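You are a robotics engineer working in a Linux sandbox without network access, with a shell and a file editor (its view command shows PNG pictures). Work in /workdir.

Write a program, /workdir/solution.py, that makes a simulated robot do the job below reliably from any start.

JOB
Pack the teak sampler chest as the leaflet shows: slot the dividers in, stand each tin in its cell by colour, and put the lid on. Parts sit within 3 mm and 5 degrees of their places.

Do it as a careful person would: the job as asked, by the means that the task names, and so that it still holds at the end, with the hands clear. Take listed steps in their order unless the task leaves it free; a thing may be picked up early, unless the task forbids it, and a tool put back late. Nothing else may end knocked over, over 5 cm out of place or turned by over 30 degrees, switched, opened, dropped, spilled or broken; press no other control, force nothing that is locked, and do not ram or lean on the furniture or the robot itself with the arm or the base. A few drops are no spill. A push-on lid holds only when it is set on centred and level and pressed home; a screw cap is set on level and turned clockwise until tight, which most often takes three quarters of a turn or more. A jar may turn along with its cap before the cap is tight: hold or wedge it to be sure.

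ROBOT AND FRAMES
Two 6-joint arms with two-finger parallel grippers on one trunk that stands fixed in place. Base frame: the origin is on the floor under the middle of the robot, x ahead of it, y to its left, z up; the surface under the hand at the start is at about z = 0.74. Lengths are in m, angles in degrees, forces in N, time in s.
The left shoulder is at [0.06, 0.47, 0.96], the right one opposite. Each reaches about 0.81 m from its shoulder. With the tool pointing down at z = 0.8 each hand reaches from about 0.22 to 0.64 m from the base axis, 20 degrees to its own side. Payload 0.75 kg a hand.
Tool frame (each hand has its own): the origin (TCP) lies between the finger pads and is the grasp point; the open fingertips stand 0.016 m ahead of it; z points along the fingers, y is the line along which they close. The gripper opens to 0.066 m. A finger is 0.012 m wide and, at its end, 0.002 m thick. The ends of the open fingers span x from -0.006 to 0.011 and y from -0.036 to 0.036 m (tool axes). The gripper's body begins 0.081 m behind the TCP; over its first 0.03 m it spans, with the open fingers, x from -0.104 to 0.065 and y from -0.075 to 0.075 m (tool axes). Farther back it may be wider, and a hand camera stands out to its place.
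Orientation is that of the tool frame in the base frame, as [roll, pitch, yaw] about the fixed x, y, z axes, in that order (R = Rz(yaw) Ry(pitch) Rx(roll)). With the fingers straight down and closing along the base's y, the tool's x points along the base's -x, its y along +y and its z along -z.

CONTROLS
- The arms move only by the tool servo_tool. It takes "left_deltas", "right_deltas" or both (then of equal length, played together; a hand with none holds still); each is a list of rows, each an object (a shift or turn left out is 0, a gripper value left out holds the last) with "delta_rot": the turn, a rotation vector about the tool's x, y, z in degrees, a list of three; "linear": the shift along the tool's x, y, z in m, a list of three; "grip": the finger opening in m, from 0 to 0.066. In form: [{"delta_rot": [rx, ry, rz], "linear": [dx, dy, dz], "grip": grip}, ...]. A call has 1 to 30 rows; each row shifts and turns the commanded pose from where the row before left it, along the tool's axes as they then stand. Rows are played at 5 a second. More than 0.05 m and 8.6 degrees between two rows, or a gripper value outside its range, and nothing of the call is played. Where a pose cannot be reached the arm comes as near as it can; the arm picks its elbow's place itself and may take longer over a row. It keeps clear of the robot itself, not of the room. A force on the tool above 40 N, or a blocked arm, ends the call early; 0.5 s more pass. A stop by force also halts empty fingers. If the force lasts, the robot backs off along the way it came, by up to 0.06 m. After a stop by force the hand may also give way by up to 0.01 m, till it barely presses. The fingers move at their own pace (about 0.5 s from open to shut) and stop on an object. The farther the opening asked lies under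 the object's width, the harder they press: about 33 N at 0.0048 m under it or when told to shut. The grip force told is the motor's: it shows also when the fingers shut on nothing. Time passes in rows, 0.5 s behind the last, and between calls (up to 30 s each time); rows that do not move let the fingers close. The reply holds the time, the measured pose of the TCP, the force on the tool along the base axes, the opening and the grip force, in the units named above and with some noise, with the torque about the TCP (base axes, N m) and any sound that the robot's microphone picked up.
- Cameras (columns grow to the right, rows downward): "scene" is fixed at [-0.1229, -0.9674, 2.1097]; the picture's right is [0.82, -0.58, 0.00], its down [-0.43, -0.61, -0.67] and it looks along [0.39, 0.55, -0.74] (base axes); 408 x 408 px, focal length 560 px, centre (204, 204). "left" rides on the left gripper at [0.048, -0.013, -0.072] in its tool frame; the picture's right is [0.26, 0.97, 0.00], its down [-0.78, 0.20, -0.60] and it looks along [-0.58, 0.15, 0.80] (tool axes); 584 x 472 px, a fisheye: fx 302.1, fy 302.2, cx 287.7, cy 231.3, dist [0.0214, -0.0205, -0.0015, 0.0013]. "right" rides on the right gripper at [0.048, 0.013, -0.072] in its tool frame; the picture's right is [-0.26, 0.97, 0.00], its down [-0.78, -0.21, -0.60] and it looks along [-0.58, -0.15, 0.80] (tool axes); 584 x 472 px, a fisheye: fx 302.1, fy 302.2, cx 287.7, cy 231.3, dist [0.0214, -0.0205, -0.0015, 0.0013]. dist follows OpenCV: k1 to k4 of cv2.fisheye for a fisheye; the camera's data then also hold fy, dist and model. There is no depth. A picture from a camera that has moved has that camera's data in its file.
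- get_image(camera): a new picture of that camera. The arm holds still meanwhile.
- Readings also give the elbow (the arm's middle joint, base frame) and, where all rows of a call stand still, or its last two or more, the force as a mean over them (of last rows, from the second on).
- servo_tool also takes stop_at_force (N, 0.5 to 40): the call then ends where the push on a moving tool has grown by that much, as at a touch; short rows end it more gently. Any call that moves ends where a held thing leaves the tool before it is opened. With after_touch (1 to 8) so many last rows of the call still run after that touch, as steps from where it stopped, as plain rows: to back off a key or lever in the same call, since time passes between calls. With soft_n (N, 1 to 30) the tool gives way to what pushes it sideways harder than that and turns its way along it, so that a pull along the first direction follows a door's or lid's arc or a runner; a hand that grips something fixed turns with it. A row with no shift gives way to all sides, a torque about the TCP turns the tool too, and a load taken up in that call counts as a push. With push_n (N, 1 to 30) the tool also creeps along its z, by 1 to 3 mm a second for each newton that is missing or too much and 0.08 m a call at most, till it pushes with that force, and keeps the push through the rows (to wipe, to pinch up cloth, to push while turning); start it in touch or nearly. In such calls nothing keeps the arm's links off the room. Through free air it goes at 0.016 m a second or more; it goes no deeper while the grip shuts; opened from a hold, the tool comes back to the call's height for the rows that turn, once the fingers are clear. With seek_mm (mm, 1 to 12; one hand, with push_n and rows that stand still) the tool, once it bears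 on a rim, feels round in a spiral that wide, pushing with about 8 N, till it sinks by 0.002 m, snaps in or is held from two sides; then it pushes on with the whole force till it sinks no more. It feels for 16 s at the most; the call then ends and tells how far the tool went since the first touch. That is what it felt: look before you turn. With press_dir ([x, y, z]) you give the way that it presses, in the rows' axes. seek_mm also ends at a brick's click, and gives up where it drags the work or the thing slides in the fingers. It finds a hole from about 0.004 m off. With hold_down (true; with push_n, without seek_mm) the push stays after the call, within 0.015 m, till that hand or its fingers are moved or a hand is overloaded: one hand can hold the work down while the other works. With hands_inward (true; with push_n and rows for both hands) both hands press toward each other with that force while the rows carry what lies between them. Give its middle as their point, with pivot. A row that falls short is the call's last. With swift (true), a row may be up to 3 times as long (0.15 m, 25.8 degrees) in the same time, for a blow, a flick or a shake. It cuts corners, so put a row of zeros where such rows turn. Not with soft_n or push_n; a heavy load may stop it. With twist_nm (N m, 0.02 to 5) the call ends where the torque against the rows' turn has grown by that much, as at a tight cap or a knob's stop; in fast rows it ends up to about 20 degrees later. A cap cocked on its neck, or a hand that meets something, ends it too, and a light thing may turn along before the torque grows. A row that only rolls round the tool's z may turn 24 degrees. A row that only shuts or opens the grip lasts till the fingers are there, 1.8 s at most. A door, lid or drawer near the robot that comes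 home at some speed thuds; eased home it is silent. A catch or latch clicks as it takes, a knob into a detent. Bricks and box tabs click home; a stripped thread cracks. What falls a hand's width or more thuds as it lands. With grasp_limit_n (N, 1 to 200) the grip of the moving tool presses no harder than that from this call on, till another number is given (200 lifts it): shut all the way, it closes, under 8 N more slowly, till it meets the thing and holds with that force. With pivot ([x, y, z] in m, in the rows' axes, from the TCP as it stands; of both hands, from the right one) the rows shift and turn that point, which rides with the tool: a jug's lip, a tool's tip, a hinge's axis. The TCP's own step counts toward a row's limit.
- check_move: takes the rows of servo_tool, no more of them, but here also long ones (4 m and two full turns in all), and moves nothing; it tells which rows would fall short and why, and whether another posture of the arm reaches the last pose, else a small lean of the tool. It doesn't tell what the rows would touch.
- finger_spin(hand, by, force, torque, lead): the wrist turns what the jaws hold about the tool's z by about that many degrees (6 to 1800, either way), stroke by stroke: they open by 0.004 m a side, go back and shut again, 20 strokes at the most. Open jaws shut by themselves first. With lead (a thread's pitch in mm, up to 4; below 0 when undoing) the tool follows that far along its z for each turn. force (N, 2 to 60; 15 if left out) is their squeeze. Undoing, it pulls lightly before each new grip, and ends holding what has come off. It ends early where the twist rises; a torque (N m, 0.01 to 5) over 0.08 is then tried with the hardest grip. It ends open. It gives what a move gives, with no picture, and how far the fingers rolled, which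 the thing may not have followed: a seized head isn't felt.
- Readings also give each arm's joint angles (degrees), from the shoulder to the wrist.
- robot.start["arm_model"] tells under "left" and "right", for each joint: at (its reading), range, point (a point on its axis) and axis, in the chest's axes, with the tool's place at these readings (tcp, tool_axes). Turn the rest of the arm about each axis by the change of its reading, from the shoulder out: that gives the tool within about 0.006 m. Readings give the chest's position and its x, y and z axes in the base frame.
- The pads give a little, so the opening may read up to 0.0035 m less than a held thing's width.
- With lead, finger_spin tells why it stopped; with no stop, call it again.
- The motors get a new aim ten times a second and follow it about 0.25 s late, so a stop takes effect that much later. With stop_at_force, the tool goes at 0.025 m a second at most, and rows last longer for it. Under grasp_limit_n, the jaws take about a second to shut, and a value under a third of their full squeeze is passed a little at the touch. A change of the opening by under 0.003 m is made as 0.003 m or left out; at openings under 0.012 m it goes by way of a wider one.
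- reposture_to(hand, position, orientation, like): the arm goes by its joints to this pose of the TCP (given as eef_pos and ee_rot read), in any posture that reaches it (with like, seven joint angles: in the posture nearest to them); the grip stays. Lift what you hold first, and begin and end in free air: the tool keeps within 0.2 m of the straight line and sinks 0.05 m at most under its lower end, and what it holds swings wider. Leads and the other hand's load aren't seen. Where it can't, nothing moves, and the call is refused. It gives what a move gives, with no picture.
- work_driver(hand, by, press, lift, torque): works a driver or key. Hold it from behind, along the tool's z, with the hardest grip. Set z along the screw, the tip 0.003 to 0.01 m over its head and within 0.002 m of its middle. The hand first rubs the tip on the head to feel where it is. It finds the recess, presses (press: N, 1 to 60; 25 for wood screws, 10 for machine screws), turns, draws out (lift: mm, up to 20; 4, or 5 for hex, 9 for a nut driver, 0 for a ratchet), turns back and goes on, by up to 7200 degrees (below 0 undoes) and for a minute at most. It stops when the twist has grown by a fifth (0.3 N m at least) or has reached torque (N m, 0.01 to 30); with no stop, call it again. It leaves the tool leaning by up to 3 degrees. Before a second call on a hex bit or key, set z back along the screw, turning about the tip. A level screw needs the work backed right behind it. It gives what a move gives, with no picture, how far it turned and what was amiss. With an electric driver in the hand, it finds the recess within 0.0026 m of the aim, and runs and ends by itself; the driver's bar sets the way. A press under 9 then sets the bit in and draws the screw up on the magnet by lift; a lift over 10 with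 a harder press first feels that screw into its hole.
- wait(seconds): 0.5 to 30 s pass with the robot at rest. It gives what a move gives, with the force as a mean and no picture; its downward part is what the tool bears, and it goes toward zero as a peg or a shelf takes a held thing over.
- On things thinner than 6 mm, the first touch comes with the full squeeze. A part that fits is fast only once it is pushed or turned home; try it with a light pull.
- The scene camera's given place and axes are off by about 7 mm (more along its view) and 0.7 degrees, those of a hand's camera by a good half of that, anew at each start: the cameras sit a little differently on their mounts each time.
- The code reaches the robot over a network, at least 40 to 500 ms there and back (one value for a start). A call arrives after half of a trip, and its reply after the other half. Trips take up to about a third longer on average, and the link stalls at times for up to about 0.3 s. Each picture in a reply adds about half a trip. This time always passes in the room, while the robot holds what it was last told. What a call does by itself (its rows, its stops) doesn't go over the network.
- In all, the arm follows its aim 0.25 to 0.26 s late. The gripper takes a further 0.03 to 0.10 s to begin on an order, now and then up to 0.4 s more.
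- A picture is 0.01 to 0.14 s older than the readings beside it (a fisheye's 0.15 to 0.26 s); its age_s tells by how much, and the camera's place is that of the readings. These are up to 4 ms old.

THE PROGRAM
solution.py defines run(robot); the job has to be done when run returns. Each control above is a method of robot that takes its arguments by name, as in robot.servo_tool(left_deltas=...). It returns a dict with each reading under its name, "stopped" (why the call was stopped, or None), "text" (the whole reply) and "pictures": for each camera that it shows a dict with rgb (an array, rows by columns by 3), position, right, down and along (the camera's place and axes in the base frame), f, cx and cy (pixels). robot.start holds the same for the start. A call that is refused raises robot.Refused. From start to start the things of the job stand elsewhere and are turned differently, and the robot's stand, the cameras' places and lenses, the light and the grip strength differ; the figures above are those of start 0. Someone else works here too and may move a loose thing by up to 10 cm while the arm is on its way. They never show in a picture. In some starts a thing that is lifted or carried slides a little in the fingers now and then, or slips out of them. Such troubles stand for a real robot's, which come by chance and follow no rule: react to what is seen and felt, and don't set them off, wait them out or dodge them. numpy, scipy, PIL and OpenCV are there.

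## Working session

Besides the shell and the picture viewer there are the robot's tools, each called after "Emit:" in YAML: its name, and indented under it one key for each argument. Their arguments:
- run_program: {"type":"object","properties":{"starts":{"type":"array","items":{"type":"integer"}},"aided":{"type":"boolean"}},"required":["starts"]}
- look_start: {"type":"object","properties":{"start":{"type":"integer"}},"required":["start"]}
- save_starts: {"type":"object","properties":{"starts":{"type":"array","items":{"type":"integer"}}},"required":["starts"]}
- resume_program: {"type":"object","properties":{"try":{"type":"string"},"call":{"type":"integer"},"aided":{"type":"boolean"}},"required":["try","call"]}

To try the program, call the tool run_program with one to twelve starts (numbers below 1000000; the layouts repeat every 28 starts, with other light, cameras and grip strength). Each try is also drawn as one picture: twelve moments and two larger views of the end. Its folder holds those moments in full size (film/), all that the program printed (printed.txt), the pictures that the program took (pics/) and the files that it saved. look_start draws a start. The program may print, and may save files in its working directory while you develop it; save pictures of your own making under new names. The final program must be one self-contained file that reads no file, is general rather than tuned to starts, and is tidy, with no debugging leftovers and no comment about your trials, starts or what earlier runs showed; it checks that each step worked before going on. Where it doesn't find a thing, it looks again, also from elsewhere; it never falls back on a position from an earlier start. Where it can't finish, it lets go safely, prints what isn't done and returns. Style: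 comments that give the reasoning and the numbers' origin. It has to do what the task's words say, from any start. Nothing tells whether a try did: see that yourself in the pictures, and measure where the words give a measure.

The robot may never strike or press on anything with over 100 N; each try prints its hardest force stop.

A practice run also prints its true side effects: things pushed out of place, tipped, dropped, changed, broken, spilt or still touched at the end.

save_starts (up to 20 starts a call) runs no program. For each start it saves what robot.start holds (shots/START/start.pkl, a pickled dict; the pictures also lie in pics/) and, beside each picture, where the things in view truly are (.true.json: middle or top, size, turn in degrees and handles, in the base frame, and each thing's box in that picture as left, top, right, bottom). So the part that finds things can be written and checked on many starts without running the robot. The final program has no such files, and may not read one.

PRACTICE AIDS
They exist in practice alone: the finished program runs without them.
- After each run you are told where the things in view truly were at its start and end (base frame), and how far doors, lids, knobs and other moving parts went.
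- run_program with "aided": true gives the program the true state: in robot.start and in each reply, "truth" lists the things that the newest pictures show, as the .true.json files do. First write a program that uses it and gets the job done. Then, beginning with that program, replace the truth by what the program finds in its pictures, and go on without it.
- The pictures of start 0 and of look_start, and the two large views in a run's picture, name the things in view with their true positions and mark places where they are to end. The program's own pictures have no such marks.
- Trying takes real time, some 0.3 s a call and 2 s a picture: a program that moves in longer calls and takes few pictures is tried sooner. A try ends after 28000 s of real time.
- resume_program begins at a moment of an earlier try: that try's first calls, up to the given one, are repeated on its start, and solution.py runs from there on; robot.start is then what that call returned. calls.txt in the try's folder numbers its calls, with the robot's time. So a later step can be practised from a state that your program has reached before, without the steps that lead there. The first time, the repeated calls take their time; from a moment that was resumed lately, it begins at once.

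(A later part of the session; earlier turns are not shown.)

```bash
cd /workdir && sed -n 1000,1460p solution.py
```

```text
    def __init__(self, robot):
        self.robot, self.world = robot, World()
        self.arms = {side: Arm(robot, self.world, side, self.hear) for side in SIDES}
        self.hear(robot.start)
        self.mount, self.balance = {}, {}
        self.unsure = {"chest"}     # things that may be the other way round
        self.astray = set()         # things that were not in their place when last in view
        for side, arm in self.arms.items():
            self.mount[side] = inv(pose_read(robot.start, side)) @ camera_pose(robot.start["pictures"][side])
            # A hand's camera sits some 4 mm (more along its view) and 0.4 degrees off its given place.
            self.world.put(arm.camera, self.mount[side], spread((3, 3, 6), 0.25), side)

    def hear(self, reply):
        for side in SIDES:
            self.world.arm_read(side, joints_for(side, pose_read(reply, side)), reply[side + "_grip_width"])

    def other(self, arm):
        return self.arms["left" if arm.side == "right" else "right"]

    def on(self, parent):
        """The known things that lie in the chest or, for None, about the table."""
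        return [name for name in self.world.shape if self.world.parent[name] == parent]

    def tins_in(self):
        return [name for name in self.on("chest") if name in TINS]

    def picture(self, arm, masked=True):
        picture = self.robot.get_image(camera=arm.side)["pictures"][arm.side]
        if arm.side not in self.balance:
            self.balance[arm.side] = table_colour(picture["rgb"])
        view = View(arm.camera, picture, self.balance[arm.side])
        if masked:
            view.clear = ~view.mask(self.world.scene(arm.camera, without=PARTS))
        return view

    def home(self, arm):
        """Out of the other arm's way, near the own shoulder and high over the table."""
        return pose((0.27, arm.outward * 0.33, 0.94), pointing(0))

    def begin(self):
        """Brings both arms to a known command, and measures the cameras' mounts on the fingers."""
        for arm in self.arms.values():
            arm.resync(self.home(arm))
            arm.grip(WIDE)
            if sighting := self.world.sight(self.picture(arm, masked=False), arm.side, 0):
                self.world.absorb(arm.camera, arm.side, *sighting[:3])

    def rise(self, arm):
        """Goes straight up till the hand, and what it holds, can pass over everything; gives that height."""
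        lack = CLEAR - arm.tool[2, 3]
        if arm.held:
            lack = OVER_ALL - lowest(PARTS[arm.held].shape, self.world.where(arm.held))
        if lack > 0.006:
            arm.go(raised(arm.tool, lack), pace=0.015, free=False)
        return arm.tool[2, 3] + min(lack, 0)

    def travel(self, arm, T):
        """Up, across and down; an empty hand opens on the way."""
        how = {"pace": 0.025} if arm.held else {"grip": WIDE}
        if np.linalg.norm(T[:2, 3] - arm.tool[:2, 3]) > 0.02 or arm.miss(T)[1] > 15 * DEG:
            height = self.rise(arm)
            if T[2, 3] < height - 0.006:
                arm.go(raised(T, height - T[2, 3]), **how)
        arm.go(T, **how)

    def park(self, arm):
        if arm.miss(self.home(arm))[0] > 0.03:
            self.travel(arm, self.home(arm))

    def vantage(self, arm, spot, distance):
        """A pose from which the spot shows just under the gap between the open fingers.

        Far spots need the hand leant outward, those near the shoulder need it leant back.
        """
        target = np.array([*spot, TABLE + 0.03])
        toward = target - SHOULDER[arm.side]
        ray = np.array([-0.36, 0.13 * arm.outward, 0.92])
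        for lean in (0, 8, 16, 24, 32, -16, -32):
            axes = pointing(np.arctan2(toward[1], toward[0]), lean * DEG)
            T = pose(target - axes @ (self.mount[arm.side][:3, 3] + distance * ray), axes)
            if arm.reaches(T):
                return T
        return None

    def look_at(self, spot, distance, arm=None):
        """A view of a spot by this hand, else by the nearest empty one; None if neither gets there."""
        for arm in [arm] if arm else sorted(self.arms.values(), key=lambda a: -spot[1] * a.outward):
            T = self.vantage(arm, spot, distance)
            if T is not None and not arm.held:
                if np.linalg.norm(self.other(arm).tool[:2, 3] - T[:2, 3]) < 0.3:
                    self.park(self.other(arm))
                self.travel(arm, T)
                return self.picture(arm)
        return None

    def refit(self, view, name, sighting):
        """Tries whether a thing that fits badly has been nudged, or has slid and swung between the pads.

        A swing shows little to the hand that holds the part, so the other hand's pictures are
        always tried for one. More freedom always fits a little better, so the wider fit counts
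        only if it gains plainly, or bears out a narrow one that lay surprisingly far off.
        """
        world, parent, surprising = self.world, self.world.parent[name], sighting.surprise > 3.5
        poor = sighting.share < 0.5 or surprising
        if not (poor or parent in SIDES and parent != view.camera[0]):
            return sighting
        slack = world.sliding(name, 3 if parent else 8, 5)
        if parent in SIDES:
            slack = carried(spread((5, 0.5, 5), (1, 6, 2)), world.value[name])
        elif name != "chest":
            # A part may ride up on a rim or a block. The chest stays level, whatever a view of one corner suggests.
            slack = slack + spread(1, 0.5)
        wider = world.sight(view, name, slack + MISFIT)
        if not (wider and wider.share > 0.48 and (poor or wider.points > 30)):
            return sighting
        corners = PARTS[name].shape.corners
        agrees = abs(apply(wider.pose, corners) - apply(sighting.pose, corners)).max() < 2 * MM
        if wider.share > sighting.share + 0.12 or surprising and agrees:
            world.loosen(name, slack)
            return wider
        return sighting

    def see(self, view, names):
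        """Fits the named things where they are thought to be: {name: whether it is there} for those in view."""
        world, there = self.world, {}
        for name in names:
            sighting = world.sight(view, name)
            if sighting and (world.parent[name] != "chest" or name in TINS):
                sighting = self.refit(view, name, sighting)
            if sighting:
                there[name] = sighting.share > FOUND
                (self.astray.discard if there[name] else self.astray.add)(name)
            if there.get(name):
                world.absorb(view.camera, name, *sighting[:3])
                if name in self.unsure:
                    self.find_front(view) if name == "chest" else self.find_top(view, name)
        return there

    def patch(self, view, T, normal, points):
        """The colours of a flat patch (mm, in T's axes); None unless it is in plain view at over 20 degrees."""
        points = apply(T, np.array(points) * MM)
        distance, pixels = np.linalg.norm(points, axis=1), view.project(points)
        rays = points / distance[:, None]
        plain = view.shows(pixels) & (cast(self.world.scene(view.camera), rays)[0] > distance - 2 * MM)
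        if plain.mean() < 0.7 or (rays @ T[:3, :3] @ normal).mean() > -0.35:
            return None
        return view.sample(pixels[None, plain])[0]

    def find_front(self, view):
        """Turns the chest's axes so that the brass plate is at -y, once a long side is in plain view."""
        T = self.world.between(view.camera, "chest")[0]
        side = np.sign(inv(T)[1, 3])
        plate = [(x, 64 * side, z) for x in range(-20, 21, 2) for z in range(16, 27, 2)]
        colours = self.patch(view, T, (0, side, 0), plate)
        if colours is not None:
            a, b, _ = colour_of(colours)
            self.unsure.remove("chest")
            brass = np.median(a - 0.55 * b) < 0.02      # teak is redder than that
            if brass == (side > 0):
                self.world.turn_about("chest", flat(0, 0, 0, np.pi))

    def find_top(self, view, name):
        """Tells a fallen part's top from its foot by the leaf or the notches, once either end is in plain view."""
        part, T = PARTS[name], self.world.between(view.camera, name)[0]
        contrasts = np.full(2, np.nan)
        for end, (normal, points) in product((0, 1), part.mark):
            colours = self.patch(view, T @ rolled(part.shape, end * np.pi), normal, points)
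            if colours is not None:
                light = np.percentile(colours, (8, 92), axis=0) + 30
                contrasts[end] = np.log(light[1] / light[0]).max()
        marked, plain = np.nan_to_num(contrasts, nan=MARKED)
        if abs(marked - plain) > 0.08:
            self.unsure.remove(name)
            if plain > marked:
                self.world.turn_about(name, rolled(part.shape, np.pi))
                self.world.loosen(name, spread(2, 0))

    def has_knob(self, view, T):
        """The lid has the chest's outline; only its brass knob tells it from that."""
        colours = self.patch(view, T, (0, 0, 1), list(product(range(-6, 7, 3), range(-6, 7, 3), [62])))
        return colours is not None and likeness(BRASS, colours).mean() > 0.25

    def guesses(self, view, name, fell_at):
        """Where a thing may be, going by its colour: (score, pose, its spread, whether it stands level)."""
        part, world, camera = PARTS[name], self.world, self.world.where(view.camera)
        inside = self.tins_in() if name == "chest" else []
        stuffs = {PARTS[thing].shape.stuff[0] for thing in (name, *inside)}
        floor = TABLE if name == "chest" else TRAY_FLOOR
        tilt = np.sqrt(np.diag(world.doubt(None, view.camera))[3:].max()) / DEG
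        for score, x, y, yaw in likely_places(view, camera, stuffs, floor, part.footprint):
            if score > 0.5:
                yield score + 0.1, flat(x, y, floor, yaw), spread(5 + tilt, (0.5 + tilt, 0.5 + tilt, 5)), True
        if fell_at is None:
            return
        # What has fallen may have dropped into its seat, or lie on the chest or the table; tins roll far.
        chest = world.where("chest")
        yield 0.8, chest @ seat_pose(name), spread(2.5, 1), False
        for (footprint, stances), on_chest in product(part.fallen, (False, True)):
            floor = TABLE + 42 * MM if on_chest else TRAY_FLOOR
            near, reach = (chest[:2, 3], 0.1) if on_chest else (fell_at, 0.5 if name in TINS else 0.25)
            places = likely_places(view, camera, stuffs, floor, footprint)
            for (score, x, y, yaw), (roll, sway, lift) in product(places, stances):
                if score > 0.35 and np.linalg.norm(near - (x, y)) < reach:
                    T = rolled(part.shape, roll * DEG)
                    T = flat(x, y, floor + lift * MM - lowest(part.shape, T), yaw) @ T
                    T[:2, 3] += (x, y) - apply(T, part.shape.middle)[:2]
                    about_middle = pose(-part.shape.middle, rolled(part.shape, roll * DEG)[:3, :3])
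                    yield score, T, carried(spread(5, (sway, min(sway, 4), 5)), about_middle), False

    def spot(self, view, name, within=1.0):
        """Looks all over a picture for a thing that is not where it was, or not yet known.

        Colour proposes places; the outline, fitted at each of them, decides.
        """
        part, world, camera = PARTS[name], self.world, self.world.where(view.camera)
        last = world.where(name) if name in world.value else None
        fallen = last is not None and name not in world.shape and name != "chest"
        inside = self.on("chest") if name == "chest" else []
        scene = world.scene(view.camera, {name, *inside, *self.astray})
        if part.shape.stuff[0] == BIRCH:
            # One divider's outline fits well on another, so those accounted for are blanked out.
            view = copy(view)
            view.clear = view.clear & ~view.mask([entry for entry in scene if entry[0].stuff[0] == BIRCH])
        found, teak = [], part.shape.stuff[0] == TEAK
        for score, T, doubt, level in self.guesses(view, name, last[:2, 3] if fallen else None):
            # Seen at under 22 degrees, a place on the table cannot be told from the room behind it.
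            ray = camera[:3, 3] - T[:3, 3]
            too_far = last is not None and np.linalg.norm(last[:2, 3] - T[:2, 3]) > within
            if too_far or ray[2] < 0.37 * np.linalg.norm(ray):
                continue
            if last is not None and level:
                T = T @ flat(0, 0, 0, np.pi * (last[:2, 0] @ T[:2, 0] < 0))
            contents = [(world.shape[other], inv(camera) @ T @ world.value[other]) for other in inside]
            sighting = fit(view, part.shape, inv(camera) @ T, doubt, scene + contents)
            if not (sighting and sighting.share > FOUND + 0.1 and sighting.least > 0.25 and sighting.points > 24):
                continue
            if not teak or sighting.points > 60 and self.has_knob(view, sighting.pose) == (name == "lid"):
                found.append((sighting.share + score / 2, sighting, T, doubt, level))
        if found:
            _, sighting, T, doubt, level = max(found, key=lambda entry: entry[0])
            if fallen and name not in TINS:
                doubt = doubt + spread(0, 3)
            elif level:
                # All that is known beforehand is that it stands level: on the table, or less surely on a tray.
                seen = camera @ sighting.pose
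                T = flat(*seen[:2, 3], T[2, 3], yaw_of(seen))
                height, tilt = (0.2, 0.1) if name == "chest" else (1.5, 0.5)
                doubt = spread((60, 60, height), (tilt, tilt, 20))
            world.shape[name] = part.shape
            world.put(name, T, doubt)
            world.absorb(view.camera, name, *sighting[:3])
            self.astray.discard(name)
            if fallen and part.mark:
                self.unsure.add(name)
                self.find_top(view, name)
        return bool(found)

    def survey(self, view):
        """Checks all that lies about; gives what was seen, and whether any of it had been moved or is new.

        Others move things by 0.1 m at most. The lid is looked for first, lest it be taken for the chest.
        """
        for name in self.on(None):
            self.world.nudge(name, 1, 0.5)
        there = self.see(view, self.on(None))
        news = [name for name in there if not there[name] and self.spot(view, name, within=0.13)]
        news += [name for name in sorted(PARTS, key=lambda name: name != "lid")
                 if name not in self.world.value and self.spot(view, name)]
        return there | dict.fromkeys(news, True), bool(news)

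    def examine(self, name):
        """Looks at a fallen part from other sides, as one picture may mislead about its height, tilt and top."""
        for shift in ((-0.04, 0.11), (-0.04, -0.11), (-0.07, 0), (0, 0)):
            view = self.look_at(self.world.where(name)[:2, 3] + shift, 0.23)
            if view is None:
                continue
            self.see(view, [other for other in self.on(None) if other != name])
            sighting = self.world.sight(view, name) if name in self.world.shape else None
            if sighting and sighting.share > SURE:
                self.see(view, [name])
                if name not in self.unsure:
                    return
            elif sighting or name not in self.world.shape:
                self.world.lose(name)
                self.spot(view, name, within=0.13)

    def search(self, name):
        """Looks at one spot after another, first where the thing was last seen; then at all from nearer."""
        world, spots, lost = self.world, SPOTS, name in self.world.value
        if lost:
            last = world.where(name)[:2, 3]
            spots = [last, *sorted(SPOTS, key=lambda spot: np.linalg.norm(spot - last))]
        for distance, spot in product((0.32, 0.25), spots):
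            view = self.look_at(spot, distance)
            if view is None:
                continue
            self.survey(view)
            if lost and self.spot(view, name) and name != "chest":
                self.examine(name)
            if name in world.shape:
                return
        raise Defeat(f"the {name} is nowhere to be seen")


# ---------------------------------------------------------------------------
# Taking things up, passing them on and putting them down
# ---------------------------------------------------------------------------

BENCH = (0.315, -0.005)         # the chest's place, across the table, where both arms reach every cell
MEETING = (0.43, 0, 0.97)       # where the hands meet, high enough to lie level over everything
LEANS = range(0, 41, 4)         # degrees; a hand reaches farther when it leans outward

# pose is the tool's in the thing's axes. goal is the thing's pose in the chest, the chest's
# own in the base frame, or None for a part that goes to the other hand.
Hold = namedtuple("Hold", "pose lean opening")
Plan = namedtuple("Plan", "name arm hold goal")


def cheapest(options, surcharge):
    """The best of [(cost, option), ...]; the surcharge is slow to reckon, so only likely ones get it."""
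    best, least = None, np.inf
    for cost, option in sorted(options, key=lambda entry: entry[0]):
        if cost < least and (cost := cost + surcharge(option)) < least:
            best, least = option, cost
    return best


class Hands(Eyes):
    """Chooses holds and takes them."""

    def __init__(self, robot):
        super().__init__(robot)
        self.misses = []            # the tool's poses at which a grip came to nothing

    def usual_holds(self, name, roll=0):
        part = PARTS[name]
        return [Hold(rolled(part.shape, roll) @ hold_pose(hold, lean), lean, part.opening * MM)
                for hold, lean in product(part.holds, LEANS)]

    def fallen_holds(self, name):
        """By its foot if a part stands on its head, else across it, 8 mm past its middle or just under it."""
        part, T = PARTS[name], self.world.where(name)
        if not lying(T):
            return self.usual_holds(name, np.pi)
        length, holds = T[:3, 2 if name in TINS else 0], []
        for along, about, lean in product(part.along, (0, np.pi), LEANS[::2]):
            tips = apply(T, part.shape.middle) + along * MM * length
            tips[2] = max(tips[2] - 8 * MM, lowest(part.shape, T) - 1.5 * MM)
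            G = inv(T) @ pose(tips, pointing(np.arctan2(length[1], length[0]) + about, lean * DEG)) @ pose(-FINGERTIPS)
            holds += [Hold(flat(0, 0, 0, spin * DEG) @ G, lean, round(width_between(part.shape, inv(G)), 3) + 0.012)
                      for spin in (range(-24, 25, 8) if name in TINS else [0])]
        return holds

    def goals(self, name, hold):
        """The poses, all alike for the job, in which a thing so held can end."""
        if name == "chest":
            return [flat(*BENCH, TABLE, yaw) for yaw in both(np.pi / 2)]
        facing = np.arctan2(-hold.pose[0, 1], hold.pose[1, 1])
        return [flat(*np.array(PARTS[name].seat) * MM, yaw * DEG - facing) for yaw in PARTS[name].facings]

    def aim(self, name, hold, back=0.0):
        """The tool's pose for a hold, or so far short of it.

        On a part that leans the fingers close level, which rights it.
        """
        T = self.world.where(name)
        tool = T @ hold.pose
        if self.world.parent[name] in SIDES:
            return tool @ pose((0, 0, -back))
        roll = 0 if lying(T) else np.arctan(-tool[2, 1] / tool[2, 2])
        return raised(tool @ pose(FINGERTIPS) @ exp6([0, 0, 0, roll, 0, 0]) @ pose(-FINGERTIPS), back)

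    @staticmethod
    def effort(arm, tool, rise, elbow=44):
        """Lean, twist and a stretched elbow cost precision; in degrees of lean, for either end of the way."""
        if not (arm.reaches(tool) and arm.reaches(raised(tool, rise))):
            return np.inf
        q = arm.joints_to(tool) / DEG
        return np.arccos(min(-tool[2, 2], 1)) / DEG / 2 + abs(q[5]) / 15 + max(0, elbow - q[2])

    def plan(self, name):
        """The arm, hold and goal that take the least effort and leave the fingers room."""
        world, giver = self.world, self.arms.get(self.world.parent[name])
        fallen = not giver and world.where(name)[2, 2] < np.cos(50 * DEG)
        base, rise = (np.eye(4), 0.03) if name == "chest" else (world.where("chest"), 0.075)
        things, options = [other for other in world.shape if other != name], []
        for arm, hold in product([self.other(giver)] if giver else self.arms.values(),
                                 self.fallen_holds(name) if fallen else self.usual_holds(name)):
            start = self.aim(name, hold)
            first = hold.lean / 2 if giver else self.effort(arm, start, 0.08)
            if fallen:
                options.append((first, Plan(name, arm, hold, None)))
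            elif first < np.inf:
                for goal in self.goals(name, hold):
                    # The lid goes on tilted away from the shoulder, which takes another 12 degrees of the elbow.
                    cost = first + self.effort(arm, base @ goal @ hold.pose, rise, 56 if name == "lid" else 44)
                    turn = abs(wrap(yaw_of(base @ goal) - yaw_of(world.where(name)))) / DEG
                    if name == "chest":
                        # It is best turned little, and hangs less askew from a long wall.
                        cost += turn / 8 + 6 * (abs(hold.pose[0, 3]) > 0.05)
                    elif world.parent[name] == "chest":
                        # Turning a tin in its cell would sweep the fingers into its neighbours.
                        cost += 2 * turn
                    options.append((cost, Plan(name, arm, hold, goal)))

        def surcharge(plan):
            """For each mm that the gripper lacks of its room at either end, and for repeating a miss."""
            points, start = bulk(plan.hold.opening), self.aim(name, plan.hold)
            gap = world.gap(apply(start, points), [giver.side] if giver else things)
            lack = max(0, (15 if giver else 8) - gap / MM)
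            if not fallen:
                lack += max(0, 3 - world.gap(apply(base @ plan.goal @ plan.hold.pose, points), things) / MM)
            repeats = sum(abs(apply(start, points) - apply(miss, points)).max() < 0.02 for miss in self.misses)
            return 8 * lack + 40 * repeats

        best = cheapest(options, surcharge)
        if best is None:
            if not giver:
                world.lose(name)
            raise Setback(f"the {name} seems to be out of reach")
        return best

    def post(self, arm):
        """Stations the free hand where its camera sees two sides of the chest, clear of the other."""
        chest = self.world.where("chest")[:2, 3]
        for facing in -arm.outward * np.array([130, 115, 100, 85, 70]) * DEG:
            axes = pointing(facing + arm.outward * 3 * DEG, 12 * DEG)
            T = pose((*(chest - 0.235 * rot_z(facing)[:2, 0]), 0.85), axes)
            if arm.reaches(T):
                if arm.miss(T)[0] > 0.02:
                    self.travel(arm, T)
                    arm.relax()
                return

    def check(self, arm, name, around):
        """Makes sure that a thing, and if asked what lies round it, is where it was."""
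        view = self.picture(arm)
        there, news = self.survey(view) if around and name in self.on(None) else (self.see(view, [name]), False)
        if self.world.parent[name] in SIDES:
            return
        if not there.get(name):
            self.world.lose(name)
        if news or not there.get(name):
            raise Setback(f"the {name} or a neighbour is not where it was thought to be")

    def close_on(self, plan):
        """Goes in on a thing from 80 mm off and grips it.

        The aim is mended from new pictures with the fingertips 14 mm short of the thing, and again at the hold.
        """
        (name, arm, hold, _), part, world = plan, PARTS[plan.name], self.world
        standing = world.parent[name] not in SIDES
        way = (self.aim(name, hold, 1) - self.aim(name, hold))[:3, 3]
        top = ((apply(world.where(name), part.shape.corners) - apply(self.aim(name, hold), FINGERTIPS)) @ way).max()
        for back, tolerance in ((top + 0.014, 2 * part.leeway * MM), (0, part.leeway * MM)):
            for _ in range(4):
                self.check(arm, name, around=back > 0)
                if not arm.reaches(self.aim(name, hold)):
                    raise Setback(f"the {name} does not lie right for this hold")
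                off = log6(inv(arm.tool) @ self.aim(name, hold, back))
```

```bash
cd /workdir && sed -n 1460,1901p solution.py
```

```text
                off = log6(inv(arm.tool) @ self.aim(name, hold, back))
                # Being too far in does less harm; as small steps upward stick, it is mended by a new approach.
                shift, turn = np.linalg.norm([*off[:2], max(off[2], -off[2] / 2)]), np.linalg.norm(off[3:])
                if shift < tolerance and turn < tolerance / MM * DEG:
                    break
                if off[2] < -1.5 * MM:
                    arm.go(self.aim(name, hold, back + 0.008), pace=0.012, free=False)
                arm.go(self.aim(name, hold, back), pace=0.012, grip=hold.opening, free=standing and back > 0)
                world.loosen(name, world.sliding(name, 0.5, 0.3) if standing else spread(0.5, 0.3))
            if back > 0:
                self.misses.append(self.aim(name, hold))
                arm.go(self.aim(name, hold), pace=0.012, free=False)
        if shift > 6 * MM:
            raise Setback(f"the fingers do not get to the {name}")
        width = width_between(part.shape, inv(hold.pose))
        arm.relax()
        arm.grip(0.0, grasp_limit_n=part.squeeze)
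        # The pads give by up to 3.5 mm.
        if not max(width - 3.6 * MM, 1 * MM) < arm.opening < width + 2 * MM:
            arm.grip(hold.opening)
            raise Setback(f"the fingers missed the {name}")
        self.misses.pop()
        arm.held, arm.width, arm.plan = name, arm.opening, plan
        # The closing fingers have drawn the thing into their middle.
        held = inv(arm.tool) @ self.aim(name, hold) @ inv(hold.pose)
        held[1, 3] -= apply(held @ hold.pose, FINGERTIPS)[1]
        world.put(name, held, 4 * spread(*part.play), arm.side)

    def hindrance(self, plan):
        """An upright part that stands where the gripper has to go, if there is one."""
        points = apply(self.aim(plan.name, plan.hold), bulk(plan.hold.opening))
        for name in self.on(None):
            upright = self.world.where(name)[2, 2] > 0.95
            if name not in (plan.name, "chest") and upright and self.world.gap(points, [name]) < 0:
                return name
        return None

    def pick(self, name):
        """Takes up a thing, or first what is in the way of that; the hands keep 0.3 m apart."""
        plan = self.plan(name)
        if hindrance := self.hindrance(plan):
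            name, plan = hindrance, self.plan(hindrance)
        arm, other = plan.arm, self.other(plan.arm)
        if PARTS[name].watched and np.linalg.norm(self.world.where(name)[:2, 3] - other.tool[:2, 3]) > 0.3:
            self.post(other)
        else:
            self.park(other)
        self.travel(arm, self.aim(name, plan.hold, 0.08))
        self.world.nudge(name, 3, 2)
        self.close_on(plan)

    def hand_over(self, giver):
        """Turns a fallen part in mid-air so that the other hand gets the usual hold on it."""
        name, world, taker = giver.held, self.world, self.other(giver)
        self.rise(giver)
        self.park(taker)
        plan, given = self.plan(name), inv(world.value[name])

        def strain(T):
            """A hand that points upward hangs down among the things."""
            return max(max(arm.strain(T @ G), 1.1 + 4 * ((T @ G)[2, 2] - 0.15)) for arm, G in
                       ((giver, given), (taker, plan.hold.pose)))

        # 6000 ways of turning the part lie some 10 degrees apart.
        T = min((pose(MEETING, axes) @ pose(-PARTS[name].shape.middle)
                 for axes in Rotation.random(6000, random_state=0).as_matrix()), key=strain)
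        giver.go(T @ given, pace=0.025, free=False)
        giver.relax()
        taker.go(self.aim(name, plan.hold, 0.08), grip=plan.hold.opening, free=False)
        world.loosen(name, spread(4, (8, 3, 3)))
        try:
            self.close_on(plan)
        except Setback:
            taker.back_off()
            raise
        giver.held = None
        giver.grip(giver.plan.hold.opening)
        giver.back_off()
        self.park(giver)
        world.loosen(name, spread(1, 1.5))

    def let_go(self, arm, opening):
        """An arm that still presses would drag the thing along as the fingers open."""
        arm.held = None
        arm.relax()
        arm.grip(opening)
        arm.go(raised(arm.tool, 0.055), pace=0.012, free=False)

    def put_down(self, arm):
        """Sets what a hand holds on the freest spot beside the bench, to be taken afresh."""
        name, shape = arm.held, PARTS[arm.held].shape
        others = [self.world.where(other)[:2, 3] for other in PARTS if other != name and other in self.world.value]
        spots = [np.array([x, y * arm.outward]) for x, y in ((0.315, 0.23), (0.35, 0.23), (0.335, 0.36))]
        spot = max(spots, key=lambda spot: min([0.13, *(np.linalg.norm(spot - other) for other in others)]))
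        T = pose(axes=pointing(-arm.outward * np.pi / 2, arm.plan.hold.lean * DEG))
        held = T @ self.world.value[name]
        T[:3, 3] = (*spot, TABLE) - np.r_[apply(held, shape.middle)[:2], lowest(shape, held)]
        self.travel(arm, raised(T, 0.015))
        with suppress(Setback):
            arm.go(T, pace=0.005, free=False)
        self.world.lose(name)
        self.let_go(arm, arm.plan.hold.opening)


# ---------------------------------------------------------------------------
# The job
# ---------------------------------------------------------------------------

# Heights are reckoned up to some mm too great. A divider may stick anywhere in its grooves, but
# nothing lower than the lip (8 mm) can hold up the lid, and nothing at all a tin in its cell.
SLOTTED, DOWN = 2.5 * MM, 6 * MM


class Job(Hands):
    """Puts the parts in; each step is chosen afresh from what the last pictures showed."""

    def __init__(self, robot):
        super().__init__(robot)
        self.unchecked = None       # the plan of what was last let go, until it has been looked at
        self.lid_tried = False      # whether the lid has been low over the tins since they were last looked at
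        self.placings = Counter()   # how often each part has been put in

    def chest_on_bench(self):
        chest = self.world.where("chest")
        return np.linalg.norm(chest[:2, 3] - BENCH) < 0.03 and abs(wrap(yaw_of(chest) - np.pi / 2, np.pi)) < 8 * DEG

    def fetch_chest(self, plan):
        """Moves the chest, held by a wall and 25 mm over the table (a tray's rim is 13), to the bench."""
        world, (_, arm, _, goal) = self.world, plan
        G = inv(world.value["chest"])
        start = raised(arm.tool, TABLE + 0.025 - world.where("chest")[2, 3])
        arm.go(start, pace=0.01, free=False)
        # Its corners would sweep the trays if it were turned before it is out from between them.
        arm.go(pose((min(0, 0.37 - world.where("chest")[0, 3]), 0, 0)) @ start, pace=0.02, free=False)
        arm.go(raised(goal @ G, 0.025), pace=0.02, free=False)
        arm.go(raised(goal @ G, 0.002), pace=0.008, free=False)
        T = world.where("chest")
        world.put("chest", flat(*T[:2, 3], TABLE, yaw_of(T)), spread((8, 8, 0.2), (0.1, 0.1, 5)))
        self.unchecked = plan
        self.let_go(arm, 0.04)

    def read_plate(self):
        """The leaflet's rows are told from the brass plate at the front; either hand may see that side."""
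        for arm in self.arms["right"], self.arms["left"]:
            if "chest" in self.unsure:
                self.park(self.other(arm))
                self.post(arm)
                self.see(self.picture(arm), ["chest"])
        if "chest" in self.unsure:
            self.world.lose("chest")
            raise Setback("the chest's front does not show")

    def watch(self, arm, name, both_eyes):
        """Measures the held part and the chest anew; after a slide, one camera leaves its depth in doubt."""
        there = self.see(self.picture(arm), [name] if name == "lid" else ["chest", name])
        if both_eyes or PARTS[name].watched and self.world.doubt(arm.side, name)[:3, :3].trace() > (1.5 * MM) ** 2:
            second = self.see(self.picture(self.other(arm)), ["chest", name])
            there = {thing: there.get(thing) or second.get(thing) for thing in ("chest", name)}
        if not there.get("chest"):
            self.world.lose("chest")
            raise Setback("the chest has been moved")
        if not there.get(name):
            raise Setback(f"the {name} does not show in the hand")

    def off_seat(self, name):
        """Where a part's foot is from its seat, in the chest's axes."""
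        return self.world.between("chest", name)[0][:3, 3] - np.array(PARTS[name].seat) * MM

    def height_of(self, name):
        """How high the highest corner of a part's foot stands over its seat."""
        slope = self.world.between("chest", name)[0][2, :2]
        return self.off_seat(name)[2] + PARTS[name].shape.corners.max(0)[:2] @ abs(slope)

    def seated(self, name):
        """Grooves keep a divider in its place, and the lip does so for a lid that is down.

        A tin's place is measured to 0.6 mm, so the 3 mm allowed are granted only bit by bit, with each go.
        """
        if name not in self.on("chest"):
            return False
        if name in TINS:
            return np.linalg.norm(self.off_seat(name)[:2]) < min(1.5 + self.placings[name] / 4, 3) * MM
        return name != "lid" or self.height_of(name) < DOWN

    def tool_for(self, name, goal, above):
        """Where the tool has to be for the held part to hang so high over its goal."""
        return self.world.where("chest") @ raised(goal, above) @ inv(self.world.value[name])

    def check_hold(self, plan):
        """A part that has slid between the pads may put its seat beyond the arm, or the fingers on the chest."""
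        (name, arm, _, goal), world = plan, self.world
        tool = self.tool_for(name, goal, 0)
        room = world.gap(apply(tool, bulk(round(arm.width, 3))), ["chest", *self.on("chest")])
        if not arm.reaches(tool) or room < -MM:
            raise Setback(f"the {name} cannot be put in as it is held")

    def dip(self, plan, level, tight, beyond):
        """Lines a part up just over a level and takes it down through that by the shoulder alone.

        The other joints stick and slip by some 0.7 mm at each move; left
        alone they hold, and the shoulder's arc is known beforehand. A degree
        of it is some 9 mm; it starts 0.55 degrees over the level and goes on
        by beyond degrees. The bounds widen with each go, so that it ends.
        """
        (name, arm, _, goal), part, world = plan, PARTS[plan.name], self.world
        reach = part.shape.corners.max(0)[1::-1] * part.watched
        for step in range(10):
            q = arm.joints_to(self.tool_for(name, goal, level))
            q[1] -= 0.55 * DEG
            if abs(q[1] - arm.joints[1]) < 0.15 * DEG:
                q[1] = arm.joints[1]
            arm.follow([q])
            self.watch(arm, name, part.watched and step == 0)
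            target, true = world.where("chest") @ raised(goal, level), arm.joints + world.joint_error(arm.side)
            now, then = [log6(inv(target) @ tool_pose(arm.side, true + [0, d, 0, 0, 0, 0]) @ world.value[name])
                         for d in (0, DEG)]
            degrees = now[2] / (now[2] - then[2])
            entry = now + degrees * (then - now)
            miss = abs(entry[:2]) + reach * abs(entry[5])
            if (miss < np.array(tight) * MM * (1 + 0.1 * step)).all():
                break
        arm.follow([arm.joints + [0, (degrees + beyond) * DEG * t, 0, 0, 0, 0] for t in (0.33, 0.67, 1)], free=False)
        self.feel(arm, name)

    def feel(self, arm, name):
        """Looks again after a move in which the part or the chest may have given way."""
        self.world.loosen(name, spread(*PARTS[name].play))
        self.world.nudge("chest", 0.7, 0.4)
        self.watch(arm, name, PARTS[name].watched)
        if self.height_of(name) > SLOTTED:
            self.check_hold(arm.plan)

    def bring(self, plan):
        """Carries a held part over its seat."""
        (name, arm, _, goal), part, world = plan, PARTS[plan.name], self.world
        self.rise(arm)
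        (self.post if part.watched else self.park)(self.other(arm))
        world.loosen(name, 4 * spread(*part.play))
        self.see(self.picture(arm), [name])
        self.check_hold(plan)
        self.travel(arm, self.tool_for(name, goal, OVER_ALL - TABLE - part.seat[2] * MM))
        world.loosen(name, 2 * spread(*part.play))
        world.nudge("chest", 2, 1)
        self.watch(arm, name, part.watched)

    def watch_lid(self, arm):
        """Once the lid hides the rim, the chest's outline tells no more than that it is still there."""
        self.world.loosen("lid", spread(0.3, 0.5))
        self.see(self.picture(arm), ["lid"])
        view = self.picture(self.other(arm))
        chest = self.world.sight(view, "chest", spread(1, 0.5))
        if not (self.see(view, ["lid"]).get("lid") and chest and chest.share > FOUND - 0.1):
            raise Setback("the lid or the chest is not where it should be")

    def set_on(self, plan):
        """Hooks one corner of the lid over the lip and draws it against that, which squares it up.

        There is 0.7 mm of play round the lip. Tilted by 3 and 2 degrees, the corner hangs
        6 mm lower than its neighbours; shifted by up to 9 mm, the lid clears the tins.
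        """
        name, arm, _, goal = plan
        x, y = -np.sign(apply(inv(self.world.where("chest") @ goal), SHOULDER[arm.side])[:2])

        def askew(outward, above, tilt):
            change = np.r_[np.array([x * outward, y * outward, above]) * MM, np.array([-3 * y, 2 * x, 0]) * tilt * DEG]
            return self.tool_for(name, goal @ exp6(change), 0)

        # It is lined up over the tins' tops, and again round them, 10 mm over the lip.
        for above, tolerance in ((48, 4 * MM), (18, 1.5 * MM)):
            self.lid_tried = above == 18
            for _ in range(4):
                off = log6(inv(arm.tool) @ askew(3, above, 1))
                if max(*abs(off[:2]), abs(off[2]) / 3, 0.1 * abs(off[5])) < tolerance:
                    break
                arm.go(askew(3, above, 1), pace=0.008)
                if above == 48:
                    self.watch(arm, name, True)
                else:
                    self.watch_lid(arm)
        # Down till the corner hooks, back against the lip, level, and home.
        for stage in ((3, 8.5, 1), (-5, 8, 1), (-4, 0, 0), (0, -3, 0)):
            arm.go(askew(*stage), pace=0.003, free=False)
        self.watch_lid(arm)
        if self.height_of(name) > DOWN:
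            raise Setback("the lid has caught on the lip")
        arm.press(10)
        self.watch_lid(arm)

    def push_home(self, plan):
        """Takes a part that has entered down to the floor; tells whether it got there."""
        name, arm, _, goal = plan
        if name in TINS:
            # A tin has 3.5 mm of play each way, so its cell does not centre it.
            for _ in range(3):
                arm.go(self.tool_for(name, goal, 0.006), pace=0.006, free=False)
                self.dip(plan, 0, (0.8, 0.8), 0.25)
                if np.linalg.norm(self.off_seat(name)[:2]) < 1.3 * MM:
                    break
        else:
            # In two goes, as one that has caught would swing round in the fingers.
            for above in (0.021, -0.003):
                if self.height_of(name) > above:
                    arm.go(self.tool_for(name, goal, above), pace=0.005, free=False)
                    self.feel(arm, name)
                if self.height_of(name) > 0.03:
                    break
            # A small rest of the way is friction in the grooves; more means that it stands on something.
            if 1.7 * MM < self.height_of(name) < 6.5 * MM:
                arm.press(8)
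                self.feel(arm, name)
        return self.height_of(name) < (DOWN if name in TINS else SLOTTED)

    def slot_in(self, plan):
        """Lowers a divider or a tin, and lines it up anew just over any level at which it catches."""
        (name, arm, _, goal), part = plan, PARTS[plan.name]
        level = RIM - part.seat[2] * MM
        arm.go(self.tool_for(name, goal, level + 0.012), pace=0.008)
        for _ in range(6):
            self.dip(plan, level, part.tight, 0.6)
            if self.height_of(name) < level - 1.5 * MM:
                if self.push_home(plan):
                    return
                level = self.height_of(name) if self.height_of(name) < level - 6 * MM else level
            arm.go(raised(arm.tool, 0.005), free=False)
        raise Setback(f"the {name} does not go in")

    def place(self, plan):
        """Puts a held part in its seat and lets go; one that is in it already only needs mending."""
        (name, arm, hold, goal), world = plan, self.world
        entered = (name != "lid" and np.linalg.norm(self.off_seat(name)) < 6 * MM
                   and arm.miss(self.tool_for(name, goal, 0))[1] < 12 * DEG)
        if not (entered and self.push_home(plan)):
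            self.bring(plan)
            (self.set_on if name == "lid" else self.slot_in)(plan)
        if name in TINS:
            world.put(name, pose(self.off_seat(name) * (1, 1, 0)) @ goal, spread((1.5, 1.5, 0.4), 0.2), "chest")
        else:
            # The grooves, or the lip, leave less play than the look at a held part is good to.
            world.put(name, goal, spread(1.5, 1) if name == "lid" else spread(0.4, 0.3), "chest")
        self.unchecked = plan
        self.placings[name] += 1
        # The fingers open no wider than they must, to stay off the neighbours.
        self.let_go(arm, min(hold.opening, round(arm.width, 3) + 0.017))

    def look_inside(self, arm):
        """The fingers, or a go at the lid, may have shifted any tin, so all of them are measured anew."""
        world, spot = self.world, self.world.where("chest")[:2, 3]
        view = self.look_at(spot, 0.22, arm) or self.look_at(spot, 0.22)
        world.nudge("chest", 3, 2)
        for name in self.tins_in():
            world.nudge(name, 1.5 if self.lid_tried else 0.5, 0)
        there = self.see(view, ["chest", *self.on("chest")]) if view else {}
        if not there.get("chest"):
            world.lose("chest")
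            raise Setback("the chest has been moved")
        self.lid_tried = False
        return there

    def inspect(self):
        """Looks at what was last let go: at the lid from the side, else down into the chest."""
        (name, arm, *_), world = self.unchecked, self.world
        if name == "lid" and name in world.shape:
            there = self.see(self.picture(self.other(arm)), [name])
        else:
            there = self.look_inside(arm)
        self.unchecked = None
        if not there.get(name):
            world.lose(name)

    def adopt(self, name):
        """A divider or a tin that turns up in its seat belongs to the chest from now on."""
        T = self.world.between("chest", name)[0]
        if name != "lid" and abs(self.off_seat(name)).max() < 4.5 * MM and T[2, 2] > np.cos(4 * DEG):
            self.world.put(name, T, self.world.doubt("chest", name), "chest")

    def left_to_do(self):
        return [name for name in PARTS if name != "chest" and not self.seated(name)]

    def step(self, setbacks):
        """Does the next thing that the state of the work calls for."""
        arm = next((arm for arm in self.arms.values() if arm.held), None)
        if arm and (setbacks[arm.held] >= 3 or arm.held not in ("chest", self.left_to_do()[0])):
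            setbacks[arm.held] = 0
            self.unchecked = arm.plan
            self.put_down(arm)
        elif arm and arm.plan.goal is None:
            self.hand_over(arm)
        elif arm and arm.held == "chest":
            self.fetch_chest(arm.plan)
        elif "chest" not in self.world.shape:
            if arm:
                self.park(arm)
            self.search("chest")
        elif arm and self.lid_tried:
            self.park(arm)
            self.look_inside(self.other(arm))
        elif arm:
            self.place(arm.plan)
        elif self.unchecked:
            self.inspect()
        elif not self.tins_in() and not self.chest_on_bench():
            self.pick("chest")
        elif "chest" in self.unsure:
            self.read_plate()
        elif (name := self.left_to_do()[0]) in self.world.shape:
            self.pick(name)
        else:
            self.search(name)
            self.adopt(name)

    def pack(self):
        """A part takes three steps if all goes well; a hold that fails three times is given up for a new one."""
        steps, setbacks = Counter(), Counter()
        while self.left_to_do() or self.unchecked:
            name = (self.left_to_do() or ["lid"])[0]
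            steps[name] += 1
            if steps[name] > 36:
                raise Defeat(f"the {name} could not be put in")
            try:
                self.step(setbacks)
            except Setback as setback:
                setbacks.update(arm.held for arm in self.arms.values() if arm.held)

    def withdraw(self):
        """Leaves both hands empty and clear of the work."""
        for arm in sorted(self.arms.values(), key=lambda arm: bool(arm.held)):
            with suppress(Setback, Defeat, self.robot.Refused):
                if arm.held:
                    self.put_down(arm)
                self.park(arm)


def run(robot):
    job = Job(robot)
    try:
        job.begin()
        job.pack()
        worst = max(np.linalg.norm(job.off_seat(name)[:2]) for name in TINS)
        print(f"The chest is packed and closed; the tins were measured within {worst / MM:.1f} mm of their places.")
    except Exception as trouble:    # whatever it is, the hands have to be emptied and taken clear
        print(f"Stopped: {trouble}. Not in place: {', '.join(job.left_to_do())}.")
    job.withdraw()
```

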